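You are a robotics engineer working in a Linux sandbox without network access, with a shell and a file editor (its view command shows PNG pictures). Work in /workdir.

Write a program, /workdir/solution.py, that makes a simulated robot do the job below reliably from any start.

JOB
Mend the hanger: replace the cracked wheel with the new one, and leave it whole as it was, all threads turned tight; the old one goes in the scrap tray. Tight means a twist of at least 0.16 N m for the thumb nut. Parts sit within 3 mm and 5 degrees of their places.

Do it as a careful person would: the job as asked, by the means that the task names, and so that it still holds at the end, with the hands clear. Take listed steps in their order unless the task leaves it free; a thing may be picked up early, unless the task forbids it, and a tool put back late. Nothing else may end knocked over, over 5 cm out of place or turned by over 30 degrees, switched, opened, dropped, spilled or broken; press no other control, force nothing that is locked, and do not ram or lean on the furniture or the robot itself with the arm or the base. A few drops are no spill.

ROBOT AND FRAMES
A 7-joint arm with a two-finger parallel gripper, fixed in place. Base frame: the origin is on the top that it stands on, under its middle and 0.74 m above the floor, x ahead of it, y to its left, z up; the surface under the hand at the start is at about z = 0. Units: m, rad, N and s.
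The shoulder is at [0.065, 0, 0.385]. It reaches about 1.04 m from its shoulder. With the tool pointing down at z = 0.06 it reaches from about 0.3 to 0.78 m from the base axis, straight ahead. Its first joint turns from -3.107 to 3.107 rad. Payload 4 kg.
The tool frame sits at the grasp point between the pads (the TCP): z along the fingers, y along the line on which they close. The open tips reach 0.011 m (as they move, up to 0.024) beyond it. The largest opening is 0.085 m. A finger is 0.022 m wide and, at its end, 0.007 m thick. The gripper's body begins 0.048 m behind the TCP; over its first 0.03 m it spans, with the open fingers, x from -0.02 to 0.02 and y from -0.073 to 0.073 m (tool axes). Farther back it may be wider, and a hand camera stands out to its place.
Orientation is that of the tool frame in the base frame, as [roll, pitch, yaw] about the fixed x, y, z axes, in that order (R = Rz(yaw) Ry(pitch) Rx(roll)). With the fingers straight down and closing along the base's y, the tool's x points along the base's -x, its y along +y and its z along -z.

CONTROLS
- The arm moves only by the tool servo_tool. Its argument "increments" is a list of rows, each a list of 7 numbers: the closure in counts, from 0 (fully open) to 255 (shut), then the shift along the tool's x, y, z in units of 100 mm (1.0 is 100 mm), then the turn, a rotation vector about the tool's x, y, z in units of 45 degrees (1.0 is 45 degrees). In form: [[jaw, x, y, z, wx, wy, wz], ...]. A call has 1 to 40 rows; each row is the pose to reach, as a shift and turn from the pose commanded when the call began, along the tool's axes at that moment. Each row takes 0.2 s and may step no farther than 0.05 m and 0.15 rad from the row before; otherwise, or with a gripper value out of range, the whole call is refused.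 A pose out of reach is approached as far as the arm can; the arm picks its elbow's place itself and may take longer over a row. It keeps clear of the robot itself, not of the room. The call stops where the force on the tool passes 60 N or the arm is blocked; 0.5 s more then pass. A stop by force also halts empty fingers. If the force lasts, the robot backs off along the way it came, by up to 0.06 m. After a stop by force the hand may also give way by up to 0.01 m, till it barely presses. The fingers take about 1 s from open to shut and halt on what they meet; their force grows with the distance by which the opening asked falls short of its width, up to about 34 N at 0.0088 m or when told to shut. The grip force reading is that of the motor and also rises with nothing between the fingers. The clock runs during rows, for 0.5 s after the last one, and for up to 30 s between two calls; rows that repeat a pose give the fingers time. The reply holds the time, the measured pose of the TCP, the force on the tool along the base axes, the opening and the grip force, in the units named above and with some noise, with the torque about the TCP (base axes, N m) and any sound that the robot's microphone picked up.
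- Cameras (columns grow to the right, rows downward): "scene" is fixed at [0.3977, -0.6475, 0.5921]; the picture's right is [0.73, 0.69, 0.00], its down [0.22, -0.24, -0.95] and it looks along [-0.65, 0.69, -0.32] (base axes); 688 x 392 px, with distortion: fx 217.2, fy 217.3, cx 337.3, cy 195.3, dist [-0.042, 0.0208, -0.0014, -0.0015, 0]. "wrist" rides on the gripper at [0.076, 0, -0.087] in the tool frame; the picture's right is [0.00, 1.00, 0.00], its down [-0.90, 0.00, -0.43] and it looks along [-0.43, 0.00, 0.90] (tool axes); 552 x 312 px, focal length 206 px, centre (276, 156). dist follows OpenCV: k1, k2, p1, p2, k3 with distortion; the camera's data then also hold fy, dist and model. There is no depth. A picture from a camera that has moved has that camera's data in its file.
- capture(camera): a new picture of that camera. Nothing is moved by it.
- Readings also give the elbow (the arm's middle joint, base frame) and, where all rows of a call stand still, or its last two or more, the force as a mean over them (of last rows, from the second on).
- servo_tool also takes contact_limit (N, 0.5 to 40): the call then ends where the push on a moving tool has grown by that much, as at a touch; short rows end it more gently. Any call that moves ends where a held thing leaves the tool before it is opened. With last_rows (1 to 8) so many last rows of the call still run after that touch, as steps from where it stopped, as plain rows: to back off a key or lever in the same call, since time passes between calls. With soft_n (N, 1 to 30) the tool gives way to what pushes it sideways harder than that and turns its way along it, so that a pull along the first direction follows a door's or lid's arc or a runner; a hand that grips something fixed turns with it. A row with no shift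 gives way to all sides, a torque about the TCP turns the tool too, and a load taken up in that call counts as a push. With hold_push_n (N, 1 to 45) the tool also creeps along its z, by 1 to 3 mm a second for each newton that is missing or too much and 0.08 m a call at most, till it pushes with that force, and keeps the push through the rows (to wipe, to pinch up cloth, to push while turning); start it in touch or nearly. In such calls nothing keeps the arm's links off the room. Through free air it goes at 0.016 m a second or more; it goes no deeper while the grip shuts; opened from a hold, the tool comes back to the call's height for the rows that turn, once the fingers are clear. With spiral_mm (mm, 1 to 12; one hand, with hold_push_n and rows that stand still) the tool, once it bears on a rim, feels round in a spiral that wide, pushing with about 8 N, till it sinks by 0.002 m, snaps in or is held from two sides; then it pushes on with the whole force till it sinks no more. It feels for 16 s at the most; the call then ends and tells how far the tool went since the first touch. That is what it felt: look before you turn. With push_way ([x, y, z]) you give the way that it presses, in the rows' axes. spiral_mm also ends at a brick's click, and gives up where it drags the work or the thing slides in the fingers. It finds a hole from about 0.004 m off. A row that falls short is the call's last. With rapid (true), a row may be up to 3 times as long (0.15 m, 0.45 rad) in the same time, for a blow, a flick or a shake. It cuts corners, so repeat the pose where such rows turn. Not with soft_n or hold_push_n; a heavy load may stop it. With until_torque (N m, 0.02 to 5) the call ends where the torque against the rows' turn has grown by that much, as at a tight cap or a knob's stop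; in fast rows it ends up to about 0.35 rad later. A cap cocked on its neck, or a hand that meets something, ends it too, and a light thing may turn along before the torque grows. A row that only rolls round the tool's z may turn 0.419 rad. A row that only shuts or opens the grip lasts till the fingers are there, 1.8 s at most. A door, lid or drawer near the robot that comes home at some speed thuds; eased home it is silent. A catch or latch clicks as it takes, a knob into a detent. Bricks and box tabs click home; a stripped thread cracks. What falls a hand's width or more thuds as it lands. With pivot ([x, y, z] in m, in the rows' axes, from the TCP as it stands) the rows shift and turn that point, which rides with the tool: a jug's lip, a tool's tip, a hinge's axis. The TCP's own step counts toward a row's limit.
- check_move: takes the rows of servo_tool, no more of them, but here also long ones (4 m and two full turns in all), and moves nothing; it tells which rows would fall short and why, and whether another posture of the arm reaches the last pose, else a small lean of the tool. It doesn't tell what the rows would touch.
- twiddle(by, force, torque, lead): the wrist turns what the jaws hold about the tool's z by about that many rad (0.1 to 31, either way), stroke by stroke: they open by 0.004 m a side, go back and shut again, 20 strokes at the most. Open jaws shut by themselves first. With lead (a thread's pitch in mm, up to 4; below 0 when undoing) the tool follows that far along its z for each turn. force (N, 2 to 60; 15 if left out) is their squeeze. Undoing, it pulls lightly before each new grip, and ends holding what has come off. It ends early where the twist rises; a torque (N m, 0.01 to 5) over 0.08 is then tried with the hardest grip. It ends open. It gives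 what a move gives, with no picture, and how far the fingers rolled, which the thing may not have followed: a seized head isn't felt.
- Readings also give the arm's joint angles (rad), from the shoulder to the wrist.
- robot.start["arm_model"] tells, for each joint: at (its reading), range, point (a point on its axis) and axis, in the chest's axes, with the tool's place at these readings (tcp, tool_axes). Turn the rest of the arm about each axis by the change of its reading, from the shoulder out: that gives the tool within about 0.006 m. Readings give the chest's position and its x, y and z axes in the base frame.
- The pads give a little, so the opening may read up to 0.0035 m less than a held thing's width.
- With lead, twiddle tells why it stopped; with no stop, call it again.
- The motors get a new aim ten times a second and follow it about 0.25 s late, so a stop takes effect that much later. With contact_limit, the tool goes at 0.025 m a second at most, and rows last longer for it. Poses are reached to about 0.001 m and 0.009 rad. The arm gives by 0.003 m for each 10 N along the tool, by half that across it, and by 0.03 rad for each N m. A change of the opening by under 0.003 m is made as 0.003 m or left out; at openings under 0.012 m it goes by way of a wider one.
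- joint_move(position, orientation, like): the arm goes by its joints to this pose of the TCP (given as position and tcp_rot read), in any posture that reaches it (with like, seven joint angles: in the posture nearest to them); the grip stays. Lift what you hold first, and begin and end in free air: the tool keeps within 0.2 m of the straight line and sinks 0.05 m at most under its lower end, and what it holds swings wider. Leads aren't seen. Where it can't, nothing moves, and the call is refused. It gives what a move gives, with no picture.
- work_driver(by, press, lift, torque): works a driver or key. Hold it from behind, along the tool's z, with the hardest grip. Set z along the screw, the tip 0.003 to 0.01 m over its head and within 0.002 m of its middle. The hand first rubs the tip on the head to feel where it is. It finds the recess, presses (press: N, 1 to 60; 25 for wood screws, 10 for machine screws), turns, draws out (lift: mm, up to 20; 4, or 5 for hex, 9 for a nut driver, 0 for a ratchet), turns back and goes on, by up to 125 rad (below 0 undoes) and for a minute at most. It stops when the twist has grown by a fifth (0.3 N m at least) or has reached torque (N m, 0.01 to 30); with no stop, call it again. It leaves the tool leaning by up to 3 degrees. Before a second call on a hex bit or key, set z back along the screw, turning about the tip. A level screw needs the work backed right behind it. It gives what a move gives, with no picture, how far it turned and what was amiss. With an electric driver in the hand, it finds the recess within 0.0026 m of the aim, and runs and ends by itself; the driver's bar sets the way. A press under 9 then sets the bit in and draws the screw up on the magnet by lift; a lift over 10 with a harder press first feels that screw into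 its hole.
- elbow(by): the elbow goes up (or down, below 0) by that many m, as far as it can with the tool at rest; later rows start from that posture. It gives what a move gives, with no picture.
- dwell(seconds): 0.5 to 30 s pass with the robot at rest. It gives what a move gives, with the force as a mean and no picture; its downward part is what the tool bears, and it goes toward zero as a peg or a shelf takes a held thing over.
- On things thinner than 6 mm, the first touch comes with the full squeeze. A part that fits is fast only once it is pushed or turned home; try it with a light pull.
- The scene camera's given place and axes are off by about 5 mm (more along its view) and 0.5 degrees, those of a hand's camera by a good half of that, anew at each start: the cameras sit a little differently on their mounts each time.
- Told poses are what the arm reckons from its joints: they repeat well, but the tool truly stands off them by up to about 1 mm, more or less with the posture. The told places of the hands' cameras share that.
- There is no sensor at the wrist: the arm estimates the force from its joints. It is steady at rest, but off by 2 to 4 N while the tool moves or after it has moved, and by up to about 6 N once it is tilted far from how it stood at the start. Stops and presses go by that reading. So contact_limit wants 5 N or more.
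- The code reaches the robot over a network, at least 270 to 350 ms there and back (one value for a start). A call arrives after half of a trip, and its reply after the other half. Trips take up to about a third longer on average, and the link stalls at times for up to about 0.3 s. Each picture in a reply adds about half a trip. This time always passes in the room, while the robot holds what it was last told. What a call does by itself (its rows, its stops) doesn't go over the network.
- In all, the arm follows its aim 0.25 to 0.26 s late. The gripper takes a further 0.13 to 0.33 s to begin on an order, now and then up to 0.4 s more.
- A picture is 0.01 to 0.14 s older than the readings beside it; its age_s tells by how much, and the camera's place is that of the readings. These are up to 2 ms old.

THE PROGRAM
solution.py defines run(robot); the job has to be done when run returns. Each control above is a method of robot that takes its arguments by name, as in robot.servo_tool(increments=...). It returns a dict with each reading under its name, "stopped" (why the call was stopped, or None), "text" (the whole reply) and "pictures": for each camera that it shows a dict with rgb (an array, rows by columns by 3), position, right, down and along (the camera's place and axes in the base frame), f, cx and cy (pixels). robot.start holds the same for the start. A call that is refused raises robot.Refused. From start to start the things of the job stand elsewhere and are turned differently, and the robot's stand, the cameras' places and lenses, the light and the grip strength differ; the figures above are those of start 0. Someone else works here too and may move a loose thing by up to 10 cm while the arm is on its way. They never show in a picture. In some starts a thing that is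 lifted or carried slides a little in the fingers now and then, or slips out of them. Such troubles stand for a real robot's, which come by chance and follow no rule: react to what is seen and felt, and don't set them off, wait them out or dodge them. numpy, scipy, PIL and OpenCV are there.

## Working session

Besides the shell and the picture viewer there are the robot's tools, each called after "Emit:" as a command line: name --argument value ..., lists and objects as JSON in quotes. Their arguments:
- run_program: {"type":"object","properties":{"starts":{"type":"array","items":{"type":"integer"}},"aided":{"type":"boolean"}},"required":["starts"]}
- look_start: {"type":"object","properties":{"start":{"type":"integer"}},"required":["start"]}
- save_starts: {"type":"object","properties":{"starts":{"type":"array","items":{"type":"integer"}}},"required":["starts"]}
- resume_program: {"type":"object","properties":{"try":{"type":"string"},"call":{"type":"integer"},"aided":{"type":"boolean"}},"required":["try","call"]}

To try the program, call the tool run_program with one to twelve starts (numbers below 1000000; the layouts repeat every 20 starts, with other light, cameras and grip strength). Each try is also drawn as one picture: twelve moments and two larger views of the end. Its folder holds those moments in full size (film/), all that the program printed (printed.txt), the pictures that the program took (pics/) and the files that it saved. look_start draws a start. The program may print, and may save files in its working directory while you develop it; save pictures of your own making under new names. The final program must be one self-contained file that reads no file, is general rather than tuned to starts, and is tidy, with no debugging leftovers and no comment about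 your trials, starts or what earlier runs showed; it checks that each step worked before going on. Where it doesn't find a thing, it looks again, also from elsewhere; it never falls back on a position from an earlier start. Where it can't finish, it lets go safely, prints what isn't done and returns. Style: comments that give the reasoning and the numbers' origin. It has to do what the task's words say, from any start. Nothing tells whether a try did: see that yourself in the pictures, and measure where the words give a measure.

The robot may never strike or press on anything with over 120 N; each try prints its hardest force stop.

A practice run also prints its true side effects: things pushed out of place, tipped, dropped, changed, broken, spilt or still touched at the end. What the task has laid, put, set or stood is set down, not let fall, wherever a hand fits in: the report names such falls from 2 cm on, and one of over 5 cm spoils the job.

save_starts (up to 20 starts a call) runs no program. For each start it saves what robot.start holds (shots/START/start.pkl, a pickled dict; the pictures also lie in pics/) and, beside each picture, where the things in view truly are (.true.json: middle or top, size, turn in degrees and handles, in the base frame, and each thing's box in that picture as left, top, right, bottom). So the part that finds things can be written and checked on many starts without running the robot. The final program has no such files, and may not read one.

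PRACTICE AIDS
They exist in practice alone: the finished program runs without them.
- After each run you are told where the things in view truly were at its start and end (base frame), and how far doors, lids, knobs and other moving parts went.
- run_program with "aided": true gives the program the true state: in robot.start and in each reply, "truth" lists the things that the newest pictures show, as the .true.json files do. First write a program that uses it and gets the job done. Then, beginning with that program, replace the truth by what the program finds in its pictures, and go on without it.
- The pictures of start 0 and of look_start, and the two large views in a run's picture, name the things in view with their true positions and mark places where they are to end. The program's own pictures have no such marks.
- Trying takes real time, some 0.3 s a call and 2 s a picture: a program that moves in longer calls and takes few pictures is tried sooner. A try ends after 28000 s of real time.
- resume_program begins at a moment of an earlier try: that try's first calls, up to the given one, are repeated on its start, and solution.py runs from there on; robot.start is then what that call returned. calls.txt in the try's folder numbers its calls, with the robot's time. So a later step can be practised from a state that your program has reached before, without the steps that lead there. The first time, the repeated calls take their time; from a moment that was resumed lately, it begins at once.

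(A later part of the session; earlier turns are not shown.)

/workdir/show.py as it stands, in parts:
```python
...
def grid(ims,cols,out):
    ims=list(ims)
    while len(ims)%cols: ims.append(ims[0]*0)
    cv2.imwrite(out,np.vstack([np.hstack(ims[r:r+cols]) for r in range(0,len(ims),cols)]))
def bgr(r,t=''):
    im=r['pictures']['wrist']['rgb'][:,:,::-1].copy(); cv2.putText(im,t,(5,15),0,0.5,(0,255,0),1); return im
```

Emit:
run_program --starts '[209,211,212,213,214,215,216,217,118,222,223,230]' --aided true

```text
start 209: the program ran to its end; ended at 209 s after 123 calls; force stops 0; side effects: none; picture: runs/012_start209/film.png
truly, at the start (base frame, m): wheel middle [0.345, 0.14, 0.039], turned 0.0 degrees; wheel middle [0.591, 0.025, 0.009], turned -179.0 degrees; hanger cover plate middle [0.4, 0.14, 0.063], turned 0.0 degrees; thumb nut middle [0.345, 0.14, 0.074], turned 0.0 degrees; thumb nut middle [0.455, 0.14, 0.074], turned 0.0 degrees; cracked wheel middle [0.455, 0.14, 0.039], turned 0.0 degrees; scrap top [0.643, 0.213, 0.004], turned -85.0 degrees; scrap tray middle [0.643, 0.213, 0.018], turned -85.0 degrees; leaflet middle [0.443, 0.444, 0.133], turned -8.0 degrees
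truly, at the end (base frame, m): steel spacer middle [0.345, 0.14, 0.054], turned 0.0 degrees; wheel middle [0.345, 0.14, 0.039], turned 0.0 degrees; steel spacer middle [0.455, 0.14, 0.054], turned 0.0 degrees; wheel middle [0.451, -0.059, 0.009], turned -178.0 degrees; hanger cover plate middle [0.4, 0.14, 0.063], turned 0.0 degrees; thumb nut middle [0.345, 0.14, 0.074], turned 0.0 degrees; thumb nut middle [0.455, 0.14, 0.074], turned 0.0 degrees; cracked wheel middle [0.455, 0.14, 0.039], turned 0.0 degrees; scrap tray middle [0.643, 0.213, 0.018], turned -85.0 degrees

start 211: the program ran to its end; ended at 203 s after 123 calls; force stops 0; side effects: none; picture: runs/012_start211/film.png
truly, at the start (base frame, m): wheel middle [0.395, 0.19, 0.039], turned 0.0 degrees; wheel middle [0.591, 0.034, 0.009], turned 13.0 degrees; hanger cover plate middle [0.45, 0.19, 0.063], turned 0.0 degrees; thumb nut middle [0.395, 0.19, 0.074], turned 0.0 degrees; thumb nut middle [0.505, 0.19, 0.074], turned 0.0 degrees; cracked wheel middle [0.505, 0.19, 0.039], turned 0.0 degrees; scrap top [0.722, 0.127, 0.004], turned 13.0 degrees; leaflet middle [0.548, 0.47, 0.133], turned -4.0 degrees; plate rest middle [0.19, 0.3, 0.01], turned 0.0 degrees; scrap tray middle [0.722, 0.127, 0.018], turned 13.0 degrees
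truly, at the end (base frame, m): steel spacer middle [0.395, 0.19, 0.054], turned 0.0 degrees; wheel middle [0.395, 0.19, 0.039], turned 0.0 degrees; steel spacer middle [0.505, 0.19, 0.054], turned 0.0 degrees; wheel middle [0.449, -0.01, 0.009], turned 15.0 degrees; hanger cover plate middle [0.45, 0.19, 0.063], turned 0.0 degrees; thumb nut middle [0.395, 0.19, 0.074], turned 0.0 degrees; cracked wheel middle [0.505, 0.19, 0.039], turned 0.0 degrees; scrap top [0.722, 0.127, 0.004], turned 13.0 degrees; scrap tray middle [0.722, 0.127, 0.018], turned 13.0 degrees; plate rest middle [0.19, 0.3, 0.01], turned 0.0 degrees
k 3 leg 2 t 99.7 d [ 1. -1.  6.] tilt 0 w 0.0531 None []
k 4 leg 0 t 116.7 d [ 0. -1. 90.] tilt 0 w 0.0232 stopped in row 4: the held thing left the tool; the commanded pose is now the measured one []
fell to [ 0.553 -0.009  0.009] 0 hand [ 0.5523 -0.0092  0.1126]

start 212: the program ran to its end; ended at 201 s after 123 calls; force stops 0; side effects: none; picture: runs/012_start212/film.png
truly, at the start (base frame, m): wheel middle [0.295, 0.29, 0.039], turned 0.0 degrees; wheel middle [0.482, 0.194, 0.009], turned -100.0 degrees; hanger cover plate middle [0.35, 0.29, 0.063], turned 0.0 degrees; thumb nut middle [0.295, 0.29, 0.074], turned 0.0 degrees; thumb nut middle [0.405, 0.29, 0.074], turned 0.0 degrees; cracked wheel middle [0.405, 0.29, 0.039], turned 0.0 degrees; scrap top [0.549, 0.388, 0.004], turned 0.0 degrees; leaflet middle [0.359, 0.6, 0.133], turned 2.0 degrees; plate rest middle [0.09, 0.4, 0.01], turned 0.0 degrees
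truly, at the end (base frame, m): wheel middle [0.295, 0.29, 0.039], turned 0.0 degrees; steel spacer middle [0.405, 0.29, 0.054], turned 0.0 degrees; wheel middle [0.45, 0.09, 0.009], turned -105.0 degrees; hanger cover plate middle [0.35, 0.29, 0.063], turned 0.0 degrees; thumb nut middle [0.295, 0.29, 0.074], turned 0.0 degrees; thumb nut middle [0.405, 0.29, 0.074], turned 0.0 degrees; cracked wheel middle [0.405, 0.29, 0.039], turned 0.0 degrees; scrap tray middle [0.549, 0.388, 0.018], turned 0.0 degrees

start 213: the program ran to its end; ended at 213 s after 123 calls; force stops 0; side effects: none; picture: runs/012_start213/film.png
truly, at the start (base frame, m): wheel middle [0.445, 0.24, 0.039], turned 0.0 degrees; wheel middle [0.716, 0.11, 0.009], turned 174.0 degrees; hanger cover plate middle [0.5, 0.24, 0.063], turned 0.0 degrees; thumb nut middle [0.445, 0.24, 0.074], turned 0.0 degrees; thumb nut middle [0.555, 0.24, 0.074], turned 0.0 degrees; cracked wheel middle [0.555, 0.24, 0.039], turned 0.0 degrees; scrap top [0.845, 0.312, 0.004], turned -29.0 degrees; plate rest middle [0.24, 0.35, 0.01], turned 0.0 degrees; leaflet middle [0.482, 0.544, 0.133], turned 1.0 degrees
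truly, at the end (base frame, m): steel spacer middle [0.445, 0.24, 0.054], turned 0.0 degrees; wheel middle [0.445, 0.24, 0.039], turned 0.0 degrees; wheel middle [0.45, 0.041, 0.009], turned 168.0 degrees; hanger cover plate middle [0.5, 0.24, 0.063], turned 0.0 degrees; thumb nut middle [0.445, 0.24, 0.074], turned 0.0 degrees; cracked wheel middle [0.555, 0.24, 0.039], turned 0.0 degrees; scrap top [0.845, 0.312, 0.004], turned -29.0 degrees; plate rest middle [0.24, 0.35, 0.01], turned 0.0 degrees

start 214: the program ran to its end; ended at 203 s after 123 calls; force stops 0; side effects: none; picture: runs/012_start214/film.png
truly, at the start (base frame, m): wheel middle [0.345, 0.19, 0.039], turned 0.0 degrees; wheel middle [0.603, 0.135, 0.009], turned 63.0 degrees; hanger cover plate middle [0.4, 0.19, 0.063], turned 0.0 degrees; thumb nut middle [0.345, 0.19, 0.074], turned 0.0 degrees; thumb nut middle [0.455, 0.19, 0.074], turned 0.0 degrees; cracked wheel middle [0.455, 0.19, 0.039], turned 0.0 degrees; scrap top [0.709, 0.344, 0.004], turned 28.0 degrees; leaflet middle [0.37, 0.503, 0.133], turned -2.0 degrees; plate rest middle [0.14, 0.3, 0.01], turned 0.0 degrees
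truly, at the end (base frame, m): steel spacer middle [0.345, 0.19, 0.054], turned 0.0 degrees; wheel middle [0.345, 0.19, 0.039], turned 0.0 degrees; steel spacer middle [0.455, 0.19, 0.054], turned 0.0 degrees; wheel middle [0.45, -0.01, 0.009], turned 66.0 degrees; hanger cover plate middle [0.4, 0.19, 0.063], turned 0.0 degrees; thumb nut middle [0.345, 0.19, 0.074], turned 0.0 degrees; thumb nut middle [0.455, 0.19, 0.074], turned 0.0 degrees; cracked wheel middle [0.455, 0.19, 0.039], turned 0.0 degrees; scrap top [0.709, 0.344, 0.004], turned 28.0 degrees

start 215: the program ran to its end; ended at 206 s after 122 calls; force stops 0; side effects: none; picture: runs/012_start215/film.png
truly, at the start (base frame, m): wheel middle [0.445, 0.19, 0.039], turned 0.0 degrees; wheel middle [0.675, 0.221, 0.009], turned 163.0 degrees; hanger cover plate middle [0.5, 0.19, 0.063], turned 0.0 degrees; thumb nut middle [0.445, 0.19, 0.074], turned 0.0 degrees; thumb nut middle [0.555, 0.19, 0.074], turned 0.0 degrees; cracked wheel middle [0.555, 0.19, 0.039], turned 0.0 degrees; scrap top [0.843, 0.285, 0.004], turned 25.0 degrees; plate rest middle [0.24, 0.3, 0.01], turned 0.0 degrees; leaflet middle [0.51, 0.498, 0.133], turned 6.0 degrees
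truly, at the end (base frame, m): steel spacer middle [0.445, 0.19, 0.054], turned 0.0 degrees; wheel middle [0.445, 0.19, 0.039], turned 0.0 degrees; wheel middle [0.45, -0.009, 0.009], turned 164.0 degrees; hanger cover plate middle [0.5, 0.19, 0.063], turned 0.0 degrees; thumb nut middle [0.445, 0.19, 0.074], turned 0.0 degrees; cracked wheel middle [0.555, 0.19, 0.039], turned 0.0 degrees; scrap top [0.843, 0.285, 0.004], turned 25.0 degrees; plate rest middle [0.24, 0.3, 0.01], turned 0.0 degrees
k 0 leg 0 t 35.7 d [ 0. -0. 89.] tilt 0 w 0.0 None []
fell to [0.743 0.16  0.009] 0 hand [0.6749 0.2207 0.1123]

start 216: the program ran to its end; ended at 206 s after 123 calls; force stops 0; side effects: none; picture: runs/012_start216/film.png
truly, at the start (base frame, m): wheel middle [0.345, 0.19, 0.039], turned 0.0 degrees; wheel middle [0.468, 0.067, 0.009], turned 83.0 degrees; hanger cover plate middle [0.4, 0.19, 0.063], turned 0.0 degrees; thumb nut middle [0.345, 0.19, 0.074], turned 0.0 degrees; thumb nut middle [0.455, 0.19, 0.074], turned 0.0 degrees; cracked wheel middle [0.455, 0.19, 0.039], turned 0.0 degrees; scrap top [0.638, 0.198, 0.004], turned -8.0 degrees; scrap tray middle [0.638, 0.198, 0.018], turned -8.0 degrees; leaflet middle [0.494, 0.466, 0.133], turned -8.0 degrees
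truly, at the end (base frame, m): steel spacer middle [0.345, 0.19, 0.054], turned 0.0 degrees; wheel middle [0.345, 0.19, 0.039], turned 0.0 degrees; steel spacer middle [0.455, 0.19, 0.054], turned 0.0 degrees; wheel middle [0.45, -0.01, 0.009], turned 75.0 degrees; hanger cover plate middle [0.4, 0.19, 0.063], turned 0.0 degrees; thumb nut middle [0.345, 0.19, 0.074], turned 0.0 degrees; thumb nut middle [0.455, 0.19, 0.074], turned 0.0 degrees; cracked wheel middle [0.455, 0.19, 0.039], turned 0.0 degrees; scrap top [0.638, 0.198, 0.004], turned -8.0 degrees; scrap tray middle [0.638, 0.198, 0.018], turned -8.0 degrees

start 217: the program ran to its end; ended at 206 s after 123 calls; force stops 0; side effects: none; picture: runs/012_start217/film.png
truly, at the start (base frame, m): wheel middle [0.345, 0.29, 0.039], turned 0.0 degrees; wheel middle [0.397, 0.108, 0.009], turned 30.0 degrees; hanger cover plate middle [0.4, 0.29, 0.063], turned 0.0 degrees; thumb nut middle [0.345, 0.29, 0.074], turned 0.0 degrees; thumb nut middle [0.455, 0.29, 0.074], turned 0.0 degrees; cracked wheel middle [0.455, 0.29, 0.039], turned 0.0 degrees; scrap top [0.64, 0.327, 0.004], turned 13.0 degrees; leaflet middle [0.383, 0.588, 0.133], turned 3.0 degrees; scrap tray middle [0.64, 0.327, 0.018], turned 13.0 degrees
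truly, at the end (base frame, m): steel spacer middle [0.345, 0.29, 0.054], turned 0.0 degrees; wheel middle [0.345, 0.29, 0.039], turned 0.0 degrees; steel spacer middle [0.455, 0.29, 0.054], turned 0.0 degrees; wheel middle [0.449, 0.09, 0.009], turned 31.0 degrees; hanger cover plate middle [0.4, 0.29, 0.063], turned 0.0 degrees; thumb nut middle [0.345, 0.29, 0.074], turned 0.0 degrees; thumb nut middle [0.455, 0.29, 0.074], turned 0.0 degrees; cracked wheel middle [0.455, 0.29, 0.039], turned 0.0 degrees; scrap top [0.64, 0.327, 0.004], turned 13.0 degrees; scrap tray middle [0.64, 0.327, 0.018], turned 13.0 degrees

start 118: the program ran to its end; ended at 211 s after 123 calls; force stops 0; side effects: none; picture: runs/012_start118/film.png
truly, at the start (base frame, m): wheel middle [0.295, 0.14, 0.039], turned 0.0 degrees; wheel middle [0.58, 0.105, 0.009], turned 175.0 degrees; hanger cover plate middle [0.35, 0.14, 0.063], turned 0.0 degrees; thumb nut middle [0.295, 0.14, 0.074], turned 0.0 degrees; thumb nut middle [0.405, 0.14, 0.074], turned 0.0 degrees; cracked wheel middle [0.405, 0.14, 0.039], turned 0.0 degrees; scrap top [0.7, 0.215, 0.004], turned -2.0 degrees; leaflet middle [0.245, 0.419, 0.133], turned 6.0 degrees; plate rest middle [0.09, 0.25, 0.01], turned 0.0 degrees
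truly, at the end (base frame, m): wheel middle [0.295, 0.14, 0.039], turned 0.0 degrees; steel spacer middle [0.405, 0.14, 0.054], turned 0.0 degrees; wheel middle [0.449, -0.06, 0.009], turned 171.0 degrees; hanger cover plate middle [0.35, 0.14, 0.063], turned 0.0 degrees; thumb nut middle [0.295, 0.14, 0.074], turned 0.0 degrees; thumb nut middle [0.405, 0.14, 0.074], turned 0.0 degrees; cracked wheel middle [0.405, 0.14, 0.039], turned 0.0 degrees; scrap top [0.7, 0.215, 0.004], turned -2.0 degrees; scrap tray middle [0.7, 0.215, 0.018], turned -2.0 degrees

start 222: the program ran to its end; ended at 208 s after 123 calls; force stops 0; side effects: none; picture: runs/012_start222/film.png
truly, at the start (base frame, m): wheel middle [0.395, 0.09, 0.039], turned 0.0 degrees; wheel middle [0.673, 0.175, 0.009], turned 144.0 degrees; hanger cover plate middle [0.45, 0.09, 0.063], turned 0.0 degrees; thumb nut middle [0.395, 0.09, 0.074], turned 0.0 degrees; thumb nut middle [0.505, 0.09, 0.074], turned 0.0 degrees; cracked wheel middle [0.505, 0.09, 0.039], turned 0.0 degrees; scrap top [0.701, 0.004, 0.004], turned -20.0 degrees; scrap tray middle [0.701, 0.004, 0.018], turned -20.0 degrees
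truly, at the end (base frame, m): steel spacer middle [0.395, 0.09, 0.054], turned 0.0 degrees; wheel middle [0.395, 0.09, 0.039], turned 0.0 degrees; steel spacer middle [0.505, 0.09, 0.054], turned 0.0 degrees; wheel middle [0.45, -0.11, 0.009], turned 140.0 degrees; hanger cover plate middle [0.45, 0.09, 0.063], turned 0.0 degrees; thumb nut middle [0.395, 0.09, 0.074], turned 0.0 degrees; thumb nut middle [0.505, 0.09, 0.074], turned 0.0 degrees; cracked wheel middle [0.505, 0.09, 0.039], turned 0.0 degrees; scrap top [0.701, 0.004, 0.004], turned -20.0 degrees; scrap tray middle [0.701, 0.004, 0.018], turned -20.0 degrees; plate rest middle [0.19, 0.2, 0.01], turned 0.0 degrees

start 223: the program ran to its end; ended at 214 s after 123 calls; force stops 0; side effects: none; picture: runs/012_start223/film.png
truly, at the start (base frame, m): wheel middle [0.395, 0.29, 0.039], turned 0.0 degrees; wheel middle [0.674, 0.304, 0.009], turned 47.0 degrees; hanger cover plate middle [0.45, 0.29, 0.063], turned 0.0 degrees; thumb nut middle [0.395, 0.29, 0.074], turned 0.0 degrees; thumb nut middle [0.505, 0.29, 0.074], turned 0.0 degrees; cracked wheel middle [0.505, 0.29, 0.039], turned 0.0 degrees; scrap top [0.805, 0.369, 0.004], turned -4.0 degrees
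truly, at the end (base frame, m): steel spacer middle [0.395, 0.29, 0.054], turned 0.0 degrees; wheel middle [0.395, 0.29, 0.039], turned 0.0 degrees; steel spacer middle [0.505, 0.29, 0.054], turned 0.0 degrees; wheel middle [0.45, 0.09, 0.009], turned 45.0 degrees; hanger cover plate middle [0.45, 0.29, 0.063], turned 0.0 degrees; thumb nut middle [0.395, 0.29, 0.074], turned 0.0 degrees; cracked wheel middle [0.505, 0.29, 0.039], turned 0.0 degrees; scrap top [0.805, 0.369, 0.004], turned -4.0 degrees; plate rest middle [0.19, 0.4, 0.01], turned 0.0 degrees

start 230: the program ran to its end; ended at 201 s after 121 calls; force stops 0; side effects: none; picture: runs/012_start230/film.png
truly, at the start (base frame, m): wheel middle [0.245, 0.19, 0.039], turned 0.0 degrees; wheel middle [0.478, 0.069, 0.009], turned 66.0 degrees; hanger cover plate middle [0.3, 0.19, 0.063], turned 0.0 degrees; thumb nut middle [0.245, 0.19, 0.074], turned 0.0 degrees; thumb nut middle [0.355, 0.19, 0.074], turned 0.0 degrees; cracked wheel middle [0.355, 0.19, 0.039], turned 0.0 degrees; scrap top [0.597, 0.282, 0.004], turned 121.0 degrees; leaflet middle [0.243, 0.465, 0.133], turned 4.0 degrees; plate rest middle [0.04, 0.3, 0.01], turned 0.0 degrees
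truly, at the end (base frame, m): wheel middle [0.245, 0.19, 0.039], turned 0.0 degrees; wheel middle [0.549, -0.007, 0.009], turned 75.0 degrees; hanger cover plate middle [0.3, 0.19, 0.063], turned 0.0 degrees; thumb nut middle [0.245, 0.19, 0.074], turned 0.0 degrees; thumb nut middle [0.355, 0.19, 0.074], turned 0.0 degrees; cracked wheel middle [0.355, 0.19, 0.039], turned 0.0 degrees; scrap tray middle [0.597, 0.282, 0.018], turned 121.0 degrees
MOVED 31.2 wheel [0.478 0.069 0.009] [0.418 0.046 0.009]
k 0 leg 0 t 37.5 d [-1.  0. 89.] tilt 0 w 0.0 None []
fell to [0.379 0.037 0.009] 0 hand [0.4177 0.0457 0.1129]
k 8 leg 0 t 194.1 d [-2. -3. 90.] tilt 0 w 0.0253 stopped in row 4: the held thing left the tool; the commanded pose is now the measured one []
fell to [ 0.549 -0.007  0.009] 0 hand [ 0.5509 -0.0094  0.1119]
```

```bash
cd /workdir; ls; cat base.py; cat show.py; ls runs; nproc; python -c "import cv2, scipy, numpy; print(cv2.__version__, scipy.__version__, numpy.__version__)"
```

```text
base.py
mont.py
pics
runs
shots
show.py
solution.py
start0
tab.py
view
import numpy as np, cv2, pickle
from scipy.spatial.transform import Rotation as Rot
PI=np.pi
def down(yaw=0.0, pitch=0.0):
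    # yaw 0: camera on the +x side. pitch>0 swings the fingers toward the camera side
    return (Rot.from_euler('z',yaw)*Rot.from_euler('y',-pitch)).as_matrix()@np.diag([1.,-1,-1])
class Arm:
    def __init__(s,robot):
        s.r=robot; s.last=robot.start; s.jaw=0; s.log=[]; s.sync()
    def sync(s): s.cp=s.p; s.cR=s.R
    @property
    def p(s): return np.array(s.last['position'])
    @property
    def R(s): return Rot.from_euler('xyz',s.last['tcp_rot']).as_matrix()
    def call(s,name,**k):
        s.last=getattr(s.r,name)(**k)
        L=s.last
        t=[l for l in L['text'].split('\n') if not l.startswith(('chest','elbow','joint','time_s','position','tcp_rot','wrist_','mean force','grip'))]
        print(f"{L['time_s']:.0f} {name[:5]}{len(k.get('increments',[]))}",*[f'{a}={b}' for a,b in k.items() if a not in('increments','position','orientation','like')],'p',np.round(s.p*1000,1),'r',L['tcp_rot'],'F',np.round(L.get('mean force',L['wrist_force']),1),'Tz',L['wrist_torque'][2],'w',round(L['grip_width']*1000,1),'gf',round(L['gripper_force']),'q7',L['joint angles'][6],*t)
        if name!='servo_tool' or s.last['stopped'] or 'hold_push_n' in k or 'soft_n' in k: s.sync()
        return s.last
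    def go(s,p,R=None,jaw=None,step=0.04,hold=1,**k):
        if jaw is not None: s.jaw=jaw
        R0=s.cR; R=R0 if R is None else R
        d=R0.T@(np.array(p)-s.cp); w=Rot.from_matrix(R0.T@R).as_rotvec()
        n=int(max(1,np.ceil(np.linalg.norm(d)/step),np.ceil(np.linalg.norm(w)/0.14)))
        rows=[[s.jaw,*(d*t*10),*(w*t/(np.pi/4))] for t in list(np.arange(1,n+1)/n)+[1]*hold]
        s.cp=np.array(p,float); s.cR=R
        r=s.call('servo_tool',increments=[[float(x) for x in r] for r in rows],**k)
        0 and print('     err mm',np.round((s.p-p)*1000,2),'mrad',np.round(Rot.from_matrix(s.R@R.T).as_rotvec()*1000,1))
        return r
    def shot(s,cam='wrist'):
        r=s.r.capture(camera=cam); r['arm']={k:s.last[k] for k in('position','tcp_rot','grip_width')}; s.log.append(r); return r
    def truth(s,*names):
        for t in s.last.get('truth',[]):
            if t['name'] in names and np.hypot(*(np.array(t['centre'])-s.p)[:2])<0.07: print('     T',t['name'],t['centre'],t['yaw'],t['tilt'],t['foot_top_z'])
    def home(s,p,R):
        az=np.arctan2(p[1],p[0]-0.06)
        return s.call('joint_move',position=list(map(float,p)),orientation=[float(x) for x in Rot.from_matrix(R).as_euler('xyz')],like=[az,0.5,0,1.4,0,1.0,-az])
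    def rows(s,poses,**k):
        R0=s.cR; p0=s.cp; rows=[]
        for j,p,R in poses: rows.append([float(x) for x in [j,*(R0.T@(p-p0)*10),*(R/(PI/4))]])
        s.jaw=poses[-1][0]; s.cp=np.array(poses[-1][1]); s.cR=R0@Rot.from_rotvec(poses[-1][2]).as_matrix()
        return s.call('servo_tool',increments=rows,**k)
    def roll(s,by,dz=0,jaw=None,pre=0,post=2,rate=0.41,**k):
        j=s.jaw if jaw is None else jaw
        n=int(np.ceil(abs(by)/rate)); ts=[0]*pre+list(np.arange(1,n+1)/n)+[1]*post
        return s.rows([(j,s.cp+[0,0,dz*t],np.array([0,0,by*t])) for t in ts],**k)
    def exact(s,p,R,tol=0.0004):
        s.go(p,R)
        for i in range(3):
            e=np.array(p)-s.p
            if np.linalg.norm(e[:2])<tol: break
            s.go(s.cp+e*[1,1,0])
    def undo(s,xy):
        s.go([*xy,0.11],down(0),jaw=125)
        s.go([*xy,0.11],down(-1.9))
        s.go([*xy,0.0915])
        for i in range(14):
            p=s.cp.copy(); by=-4.6; n=12; dz=4.6/2/PI*0.00125; Z=np.array([0,0,1.])
            s.rows([(255,p,Z*0)]+[(255,p+Z*dz*t,Z*by*t) for t in np.arange(1,n+1)/n]+[(255,p+Z*(dz+0.004),Z*by)]*2)
            if s.cp[2]-s.p[2]<0.002: return
            p=p+Z*dz
            s.rows([(255,p,Z*0),(135,p,Z*0)]+[(135,p,-Z*by*t) for t in np.arange(1,n+1)/n])
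    def probe(s,xy,z0,z1,offs,R=None):
        R=down(0) if R is None else R
        for o in offs:
            s.exact([xy[0]+o[0]/1000,xy[1]+o[1]/1000,z0],R)
            print('PROBE',o)
            s.go([*s.cp[:2],z1],contact_limit=6,step=0.002,hold=0)
            s.go([*s.cp[:2],z0])
import pickle,cv2,numpy as np,glob,sys
def grid(ims,cols,out):
    ims=list(ims)
    while len(ims)%cols: ims.append(ims[0]*0)
    cv2.imwrite(out,np.vstack([np.hstack(ims[r:r+cols]) for r in range(0,len(ims),cols)]))
def bgr(r,t=''):
    im=r['pictures']['wrist']['rgb'][:,:,::-1].copy(); cv2.putText(im,t,(5,15),0,0.5,(0,255,0),1); return im
002_start1
003_start1
004_start1
005_start1
006_start1
007_start1
008_start1
009_start1
010_start1
011_start100
011_start101
011_start102
011_start103
011_start104
011_start105
011_start106
011_start107
011_start108
011_start110
011_start118
011_start119
012_start118
012_start209
012_start211
012_start212
012_start213
012_start214
012_start215
012_start216
012_start217
012_start222
012_start223
012_start230
2
4.12.0 1.16.1 2.3.5
```

```bash
cd /workdir; cat solution.py | sed -n '/^def run/,$p'; ls runs/009_start1 runs/010_start1 runs/012_start* | head -80; ls *.py
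```

```text
def run(robot):
    import builtins
    a=Arm(robot); Z=np.array([0,0,1.]); say=builtins.print
    out=open('full.txt','w'); builtins.print=lambda *x,**k: say(*x,file=out,**k)
    seen={}
    def note(r,tag=''):
        for t in r['truth']:
            c=np.array(t.get('centre',t.get('top'))); n=t['name']
            if n=='wheel' and abs(c[2]-0.039)<0.002 and n in ('wheel',) and 'hanger cover plate' in seen and np.hypot(*(c-seen['hanger cover plate'])[:2])<0.06: n='old'
            if n in seen and n in('wheel','scrap') and np.linalg.norm(seen[n]-c)>0.003 and tag=='free': say('MOVED',a.last['time_s'],n,seen[n],c)
            seen[n]=c; seen[n+'tilt']=t.get('tilt')
    def shot(tag,mode='free'):
        r=a.shot(); r['tag']=tag; note(r,mode)
    a.go([*a.p[:2],max(a.p[2],0.37)])
    P=np.array([0.5,0.15,0.44]); R=down(PI/2,0.3)
    a.call('joint_move',position=list(P),orientation=[float(x) for x in Rot.from_matrix(R).as_euler('xyz')],like=[0.3,0.3,0,1.4,0,1.3,1.3]); a.cp=P; a.cR=R
    shot('over',''); note(a.log[-1])
    H=seen['hanger cover plate']*[1,1,0]
    a.go(H+[0,0.02,0.16],down(PI/2)); shot('cal')
    a.go(H+[0.0,0.02,0.16],down(0)); shot('cal')
    a.go(H+[0,0.03,0.16],down(-PI/2)); shot('cal')
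    a.go(H+[0.055,0,0.13],down(0)); shot('cal')
    a.go(H+[-0.055,0,0.13],down(0)); shot('cal')
    def lean(p):
        r=np.hypot(p[0]-0.06,p[1]); return down(0,np.arcsin(np.clip((r-0.68)/0.31,0,0.8)))
    T=seen['scrap']; R=lean(T); a.go(T-R[:,2]*0.16,R); shot('tray')
    for k in range(9):
        W=seen['wheel']; R=lean(W); a.go(W-R[:,2]*0.12,R,jaw=20); shot('wheel')
        W=seen['wheel']; a.go(W-R[:,2]*0.06,R); note(a.last,'free')
        W=seen['wheel']; g=W-R[:,2]*0.0135+Z*0.011*np.hypot(*R[:2,2]); a.go(g,step=0.015); a.go(g,jaw=255,hold=0); note(a.last)
        rel=a.R.T@(seen['wheel']-a.p); D=np.array([0.45+0.1*(k%2),H[1]-0.2,0])
        ok=True
        for i,q in enumerate([g+Z*0.09,D+[0.1,0.05,0.12],D+[-0.05,0.05,0.12],D+Z*0.12,D+Z*(g[2]+0.001)]):
            a.go(q,step=0.03); note(a.last); r2=a.R.T@(seen['wheel']-a.p)
            if np.linalg.norm(r2-rel)>0.0022 or a.last['stopped']:
                say('k',k,'leg',i,'t',a.last['time_s'],'d',np.round((r2-rel)*1000),'tilt',seen['wheeltilt'],'w',a.last['grip_width'],a.last['stopped'],[l for l in a.last['text'].split('\n') if 'sound' in l]); rel=r2; shot('slid','')
                if a.last['grip_width']<0.04: a.call('dwell',seconds=2); shot('fell',''); say('fell to',seen['wheel'],seen['wheeltilt'],'hand',a.p); break
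        a.go(a.cp,jaw=20,hold=0); a.go([*a.cp[:2],0.12]); note(a.last)
    pickle.dump(a.log,open('log.pkl','wb'))
runs/009_start1:
calls.txt
film
film.png
log.pkl
pics
printed.txt
solution.py

runs/010_start1:
calls.txt
film
film.png
log.pkl
pics
printed.txt
solution.py

runs/012_start118:
calls.txt
film
film.png
full.txt
log.pkl
pics
printed.txt
solution.py

runs/012_start209:
calls.txt
film
film.png
full.txt
log.pkl
pics
printed.txt
solution.py

runs/012_start211:
calls.txt
film
film.png
full.txt
log.pkl
pics
printed.txt
solution.py

runs/012_start212:
calls.txt
film
film.png
full.txt
log.pkl
pics
printed.txt
solution.py

runs/012_start213:
calls.txt
film
film.png
full.txt
log.pkl
pics
printed.txt
solution.py

runs/012_start214:
calls.txt
film
film.png
full.txt
log.pkl
pics
printed.txt
solution.py

runs/012_start215:
calls.txt
base.py
mont.py
show.py
solution.py
tab.py
```

```bash
cd /workdir; cat > t1.py <<'E'
from show import *
ims=[]
for d in sorted(glob.glob('runs/012_start*')):
    L=pickle.load(open(d+'/log.pkl','rb'))
    ims.append(bgr(L[0],d[-3:]))
grid(ims,3,'view/a.png')
L=pickle.load(open('runs/012_start209/log.pkl','rb'))
grid([bgr(r,r['tag']) for r in L[:9]],3,'view/b.png')
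print(L[1]['truth']); print({k:v for k,v in L[1]['pictures']['wrist'].items() if k!='rgb'}); print(L[1].keys(), L[1]['arm'])
L=pickle.load(open('runs/009_start1/log.pkl','rb'))
print(len(L)); grid([bgr(r,str(i)) for i,r in enumerate(L)],3,'view/c.png')
L=pickle.load(open('runs/010_start1/log.pkl','rb'))
print(len(L)); grid([bgr(r,str(i)) for i,r in enumerate(L)],3,'view/d.png')
E
python t1.py
```

```text
[{'name': 'wheel', 'centre': [0.345, 0.14, 0.039], 'size': [0.055, 0.055, 0.018], 'yaw': 0.0, 'tilt': 0, 'foot_top_z': [0.03, 0.048]}, {'name': 'wheel', 'centre': [0.591, 0.025, 0.009], 'size': [0.055, 0.055, 0.018], 'yaw': -179.0, 'tilt': 0, 'foot_top_z': [0.0, 0.018]}, {'name': 'hanger cover plate', 'centre': [0.4, 0.14, 0.063], 'size': [0.16, 0.036, 0.005], 'yaw': 0.0, 'tilt': 0, 'foot_top_z': [0.06, 0.065]}, {'name': 'thumb nut', 'centre': [0.345, 0.14, 0.074], 'size': [0.029, 0.029, 0.016], 'yaw': 0.0, 'tilt': 0, 'foot_top_z': [0.066, 0.082]}, {'name': 'thumb nut', 'centre': [0.455, 0.14, 0.074], 'size': [0.029, 0.029, 0.016], 'yaw': 0.0, 'tilt': 0, 'foot_top_z': [0.066, 0.082]}, {'name': 'cracked wheel', 'centre': [0.455, 0.14, 0.039], 'size': [0.055, 0.055, 0.018], 'yaw': 0.0, 'tilt': 0, 'foot_top_z': [0.03, 0.048]}, {'name': 'scrap', 'top': [0.643, 0.213, 0.004], 'size': [0.124, 0.154], 'yaw': -85.0}, {'name': 'leaflet', 'centre': [0.443, 0.444, 0.133], 'size': [0.42, 0.193, 0.265], 'yaw': -8.0, 'tilt': 0, 'foot_top_z': [0.0, 0.265]}, {'name': 'scrap tray', 'centre': [0.643, 0.213, 0.018], 'size': [0.13, 0.16, 0.035], 'yaw': -85.0, 'tilt': 0, 'foot_top_z': [0.0, 0.035]}, {'name': 'plate rest', 'centre': [0.14, 0.25, 0.01], 'size': [0.13, 0.06, 0.02], 'yaw': 0.0, 'tilt': 0, 'foot_top_z': [0.0, 0.02]}]
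{'position': array([0.4   , 0.2359, 0.2461]), 'right': array([ 1.0e+00,  2.3e-03, -3.0e-04]), 'down': array([ 0.0021, -0.9029,  0.43  ]), 'along': array([ 8.000e-04, -4.300e-01, -9.029e-01]), 'f': 206.4, 'cx': 276.0, 'cy': 156.0, 'age_s': 0.031}
dict_keys(['stopped', 'text', 'taken', 'truth', 'pictures', 'arm', 'tag']) {'position': [0.3998, 0.1595, 0.1596], 'tcp_rot': [3.142, 0.0, 1.573], 'grip_width': 0.0851}
24
24
```

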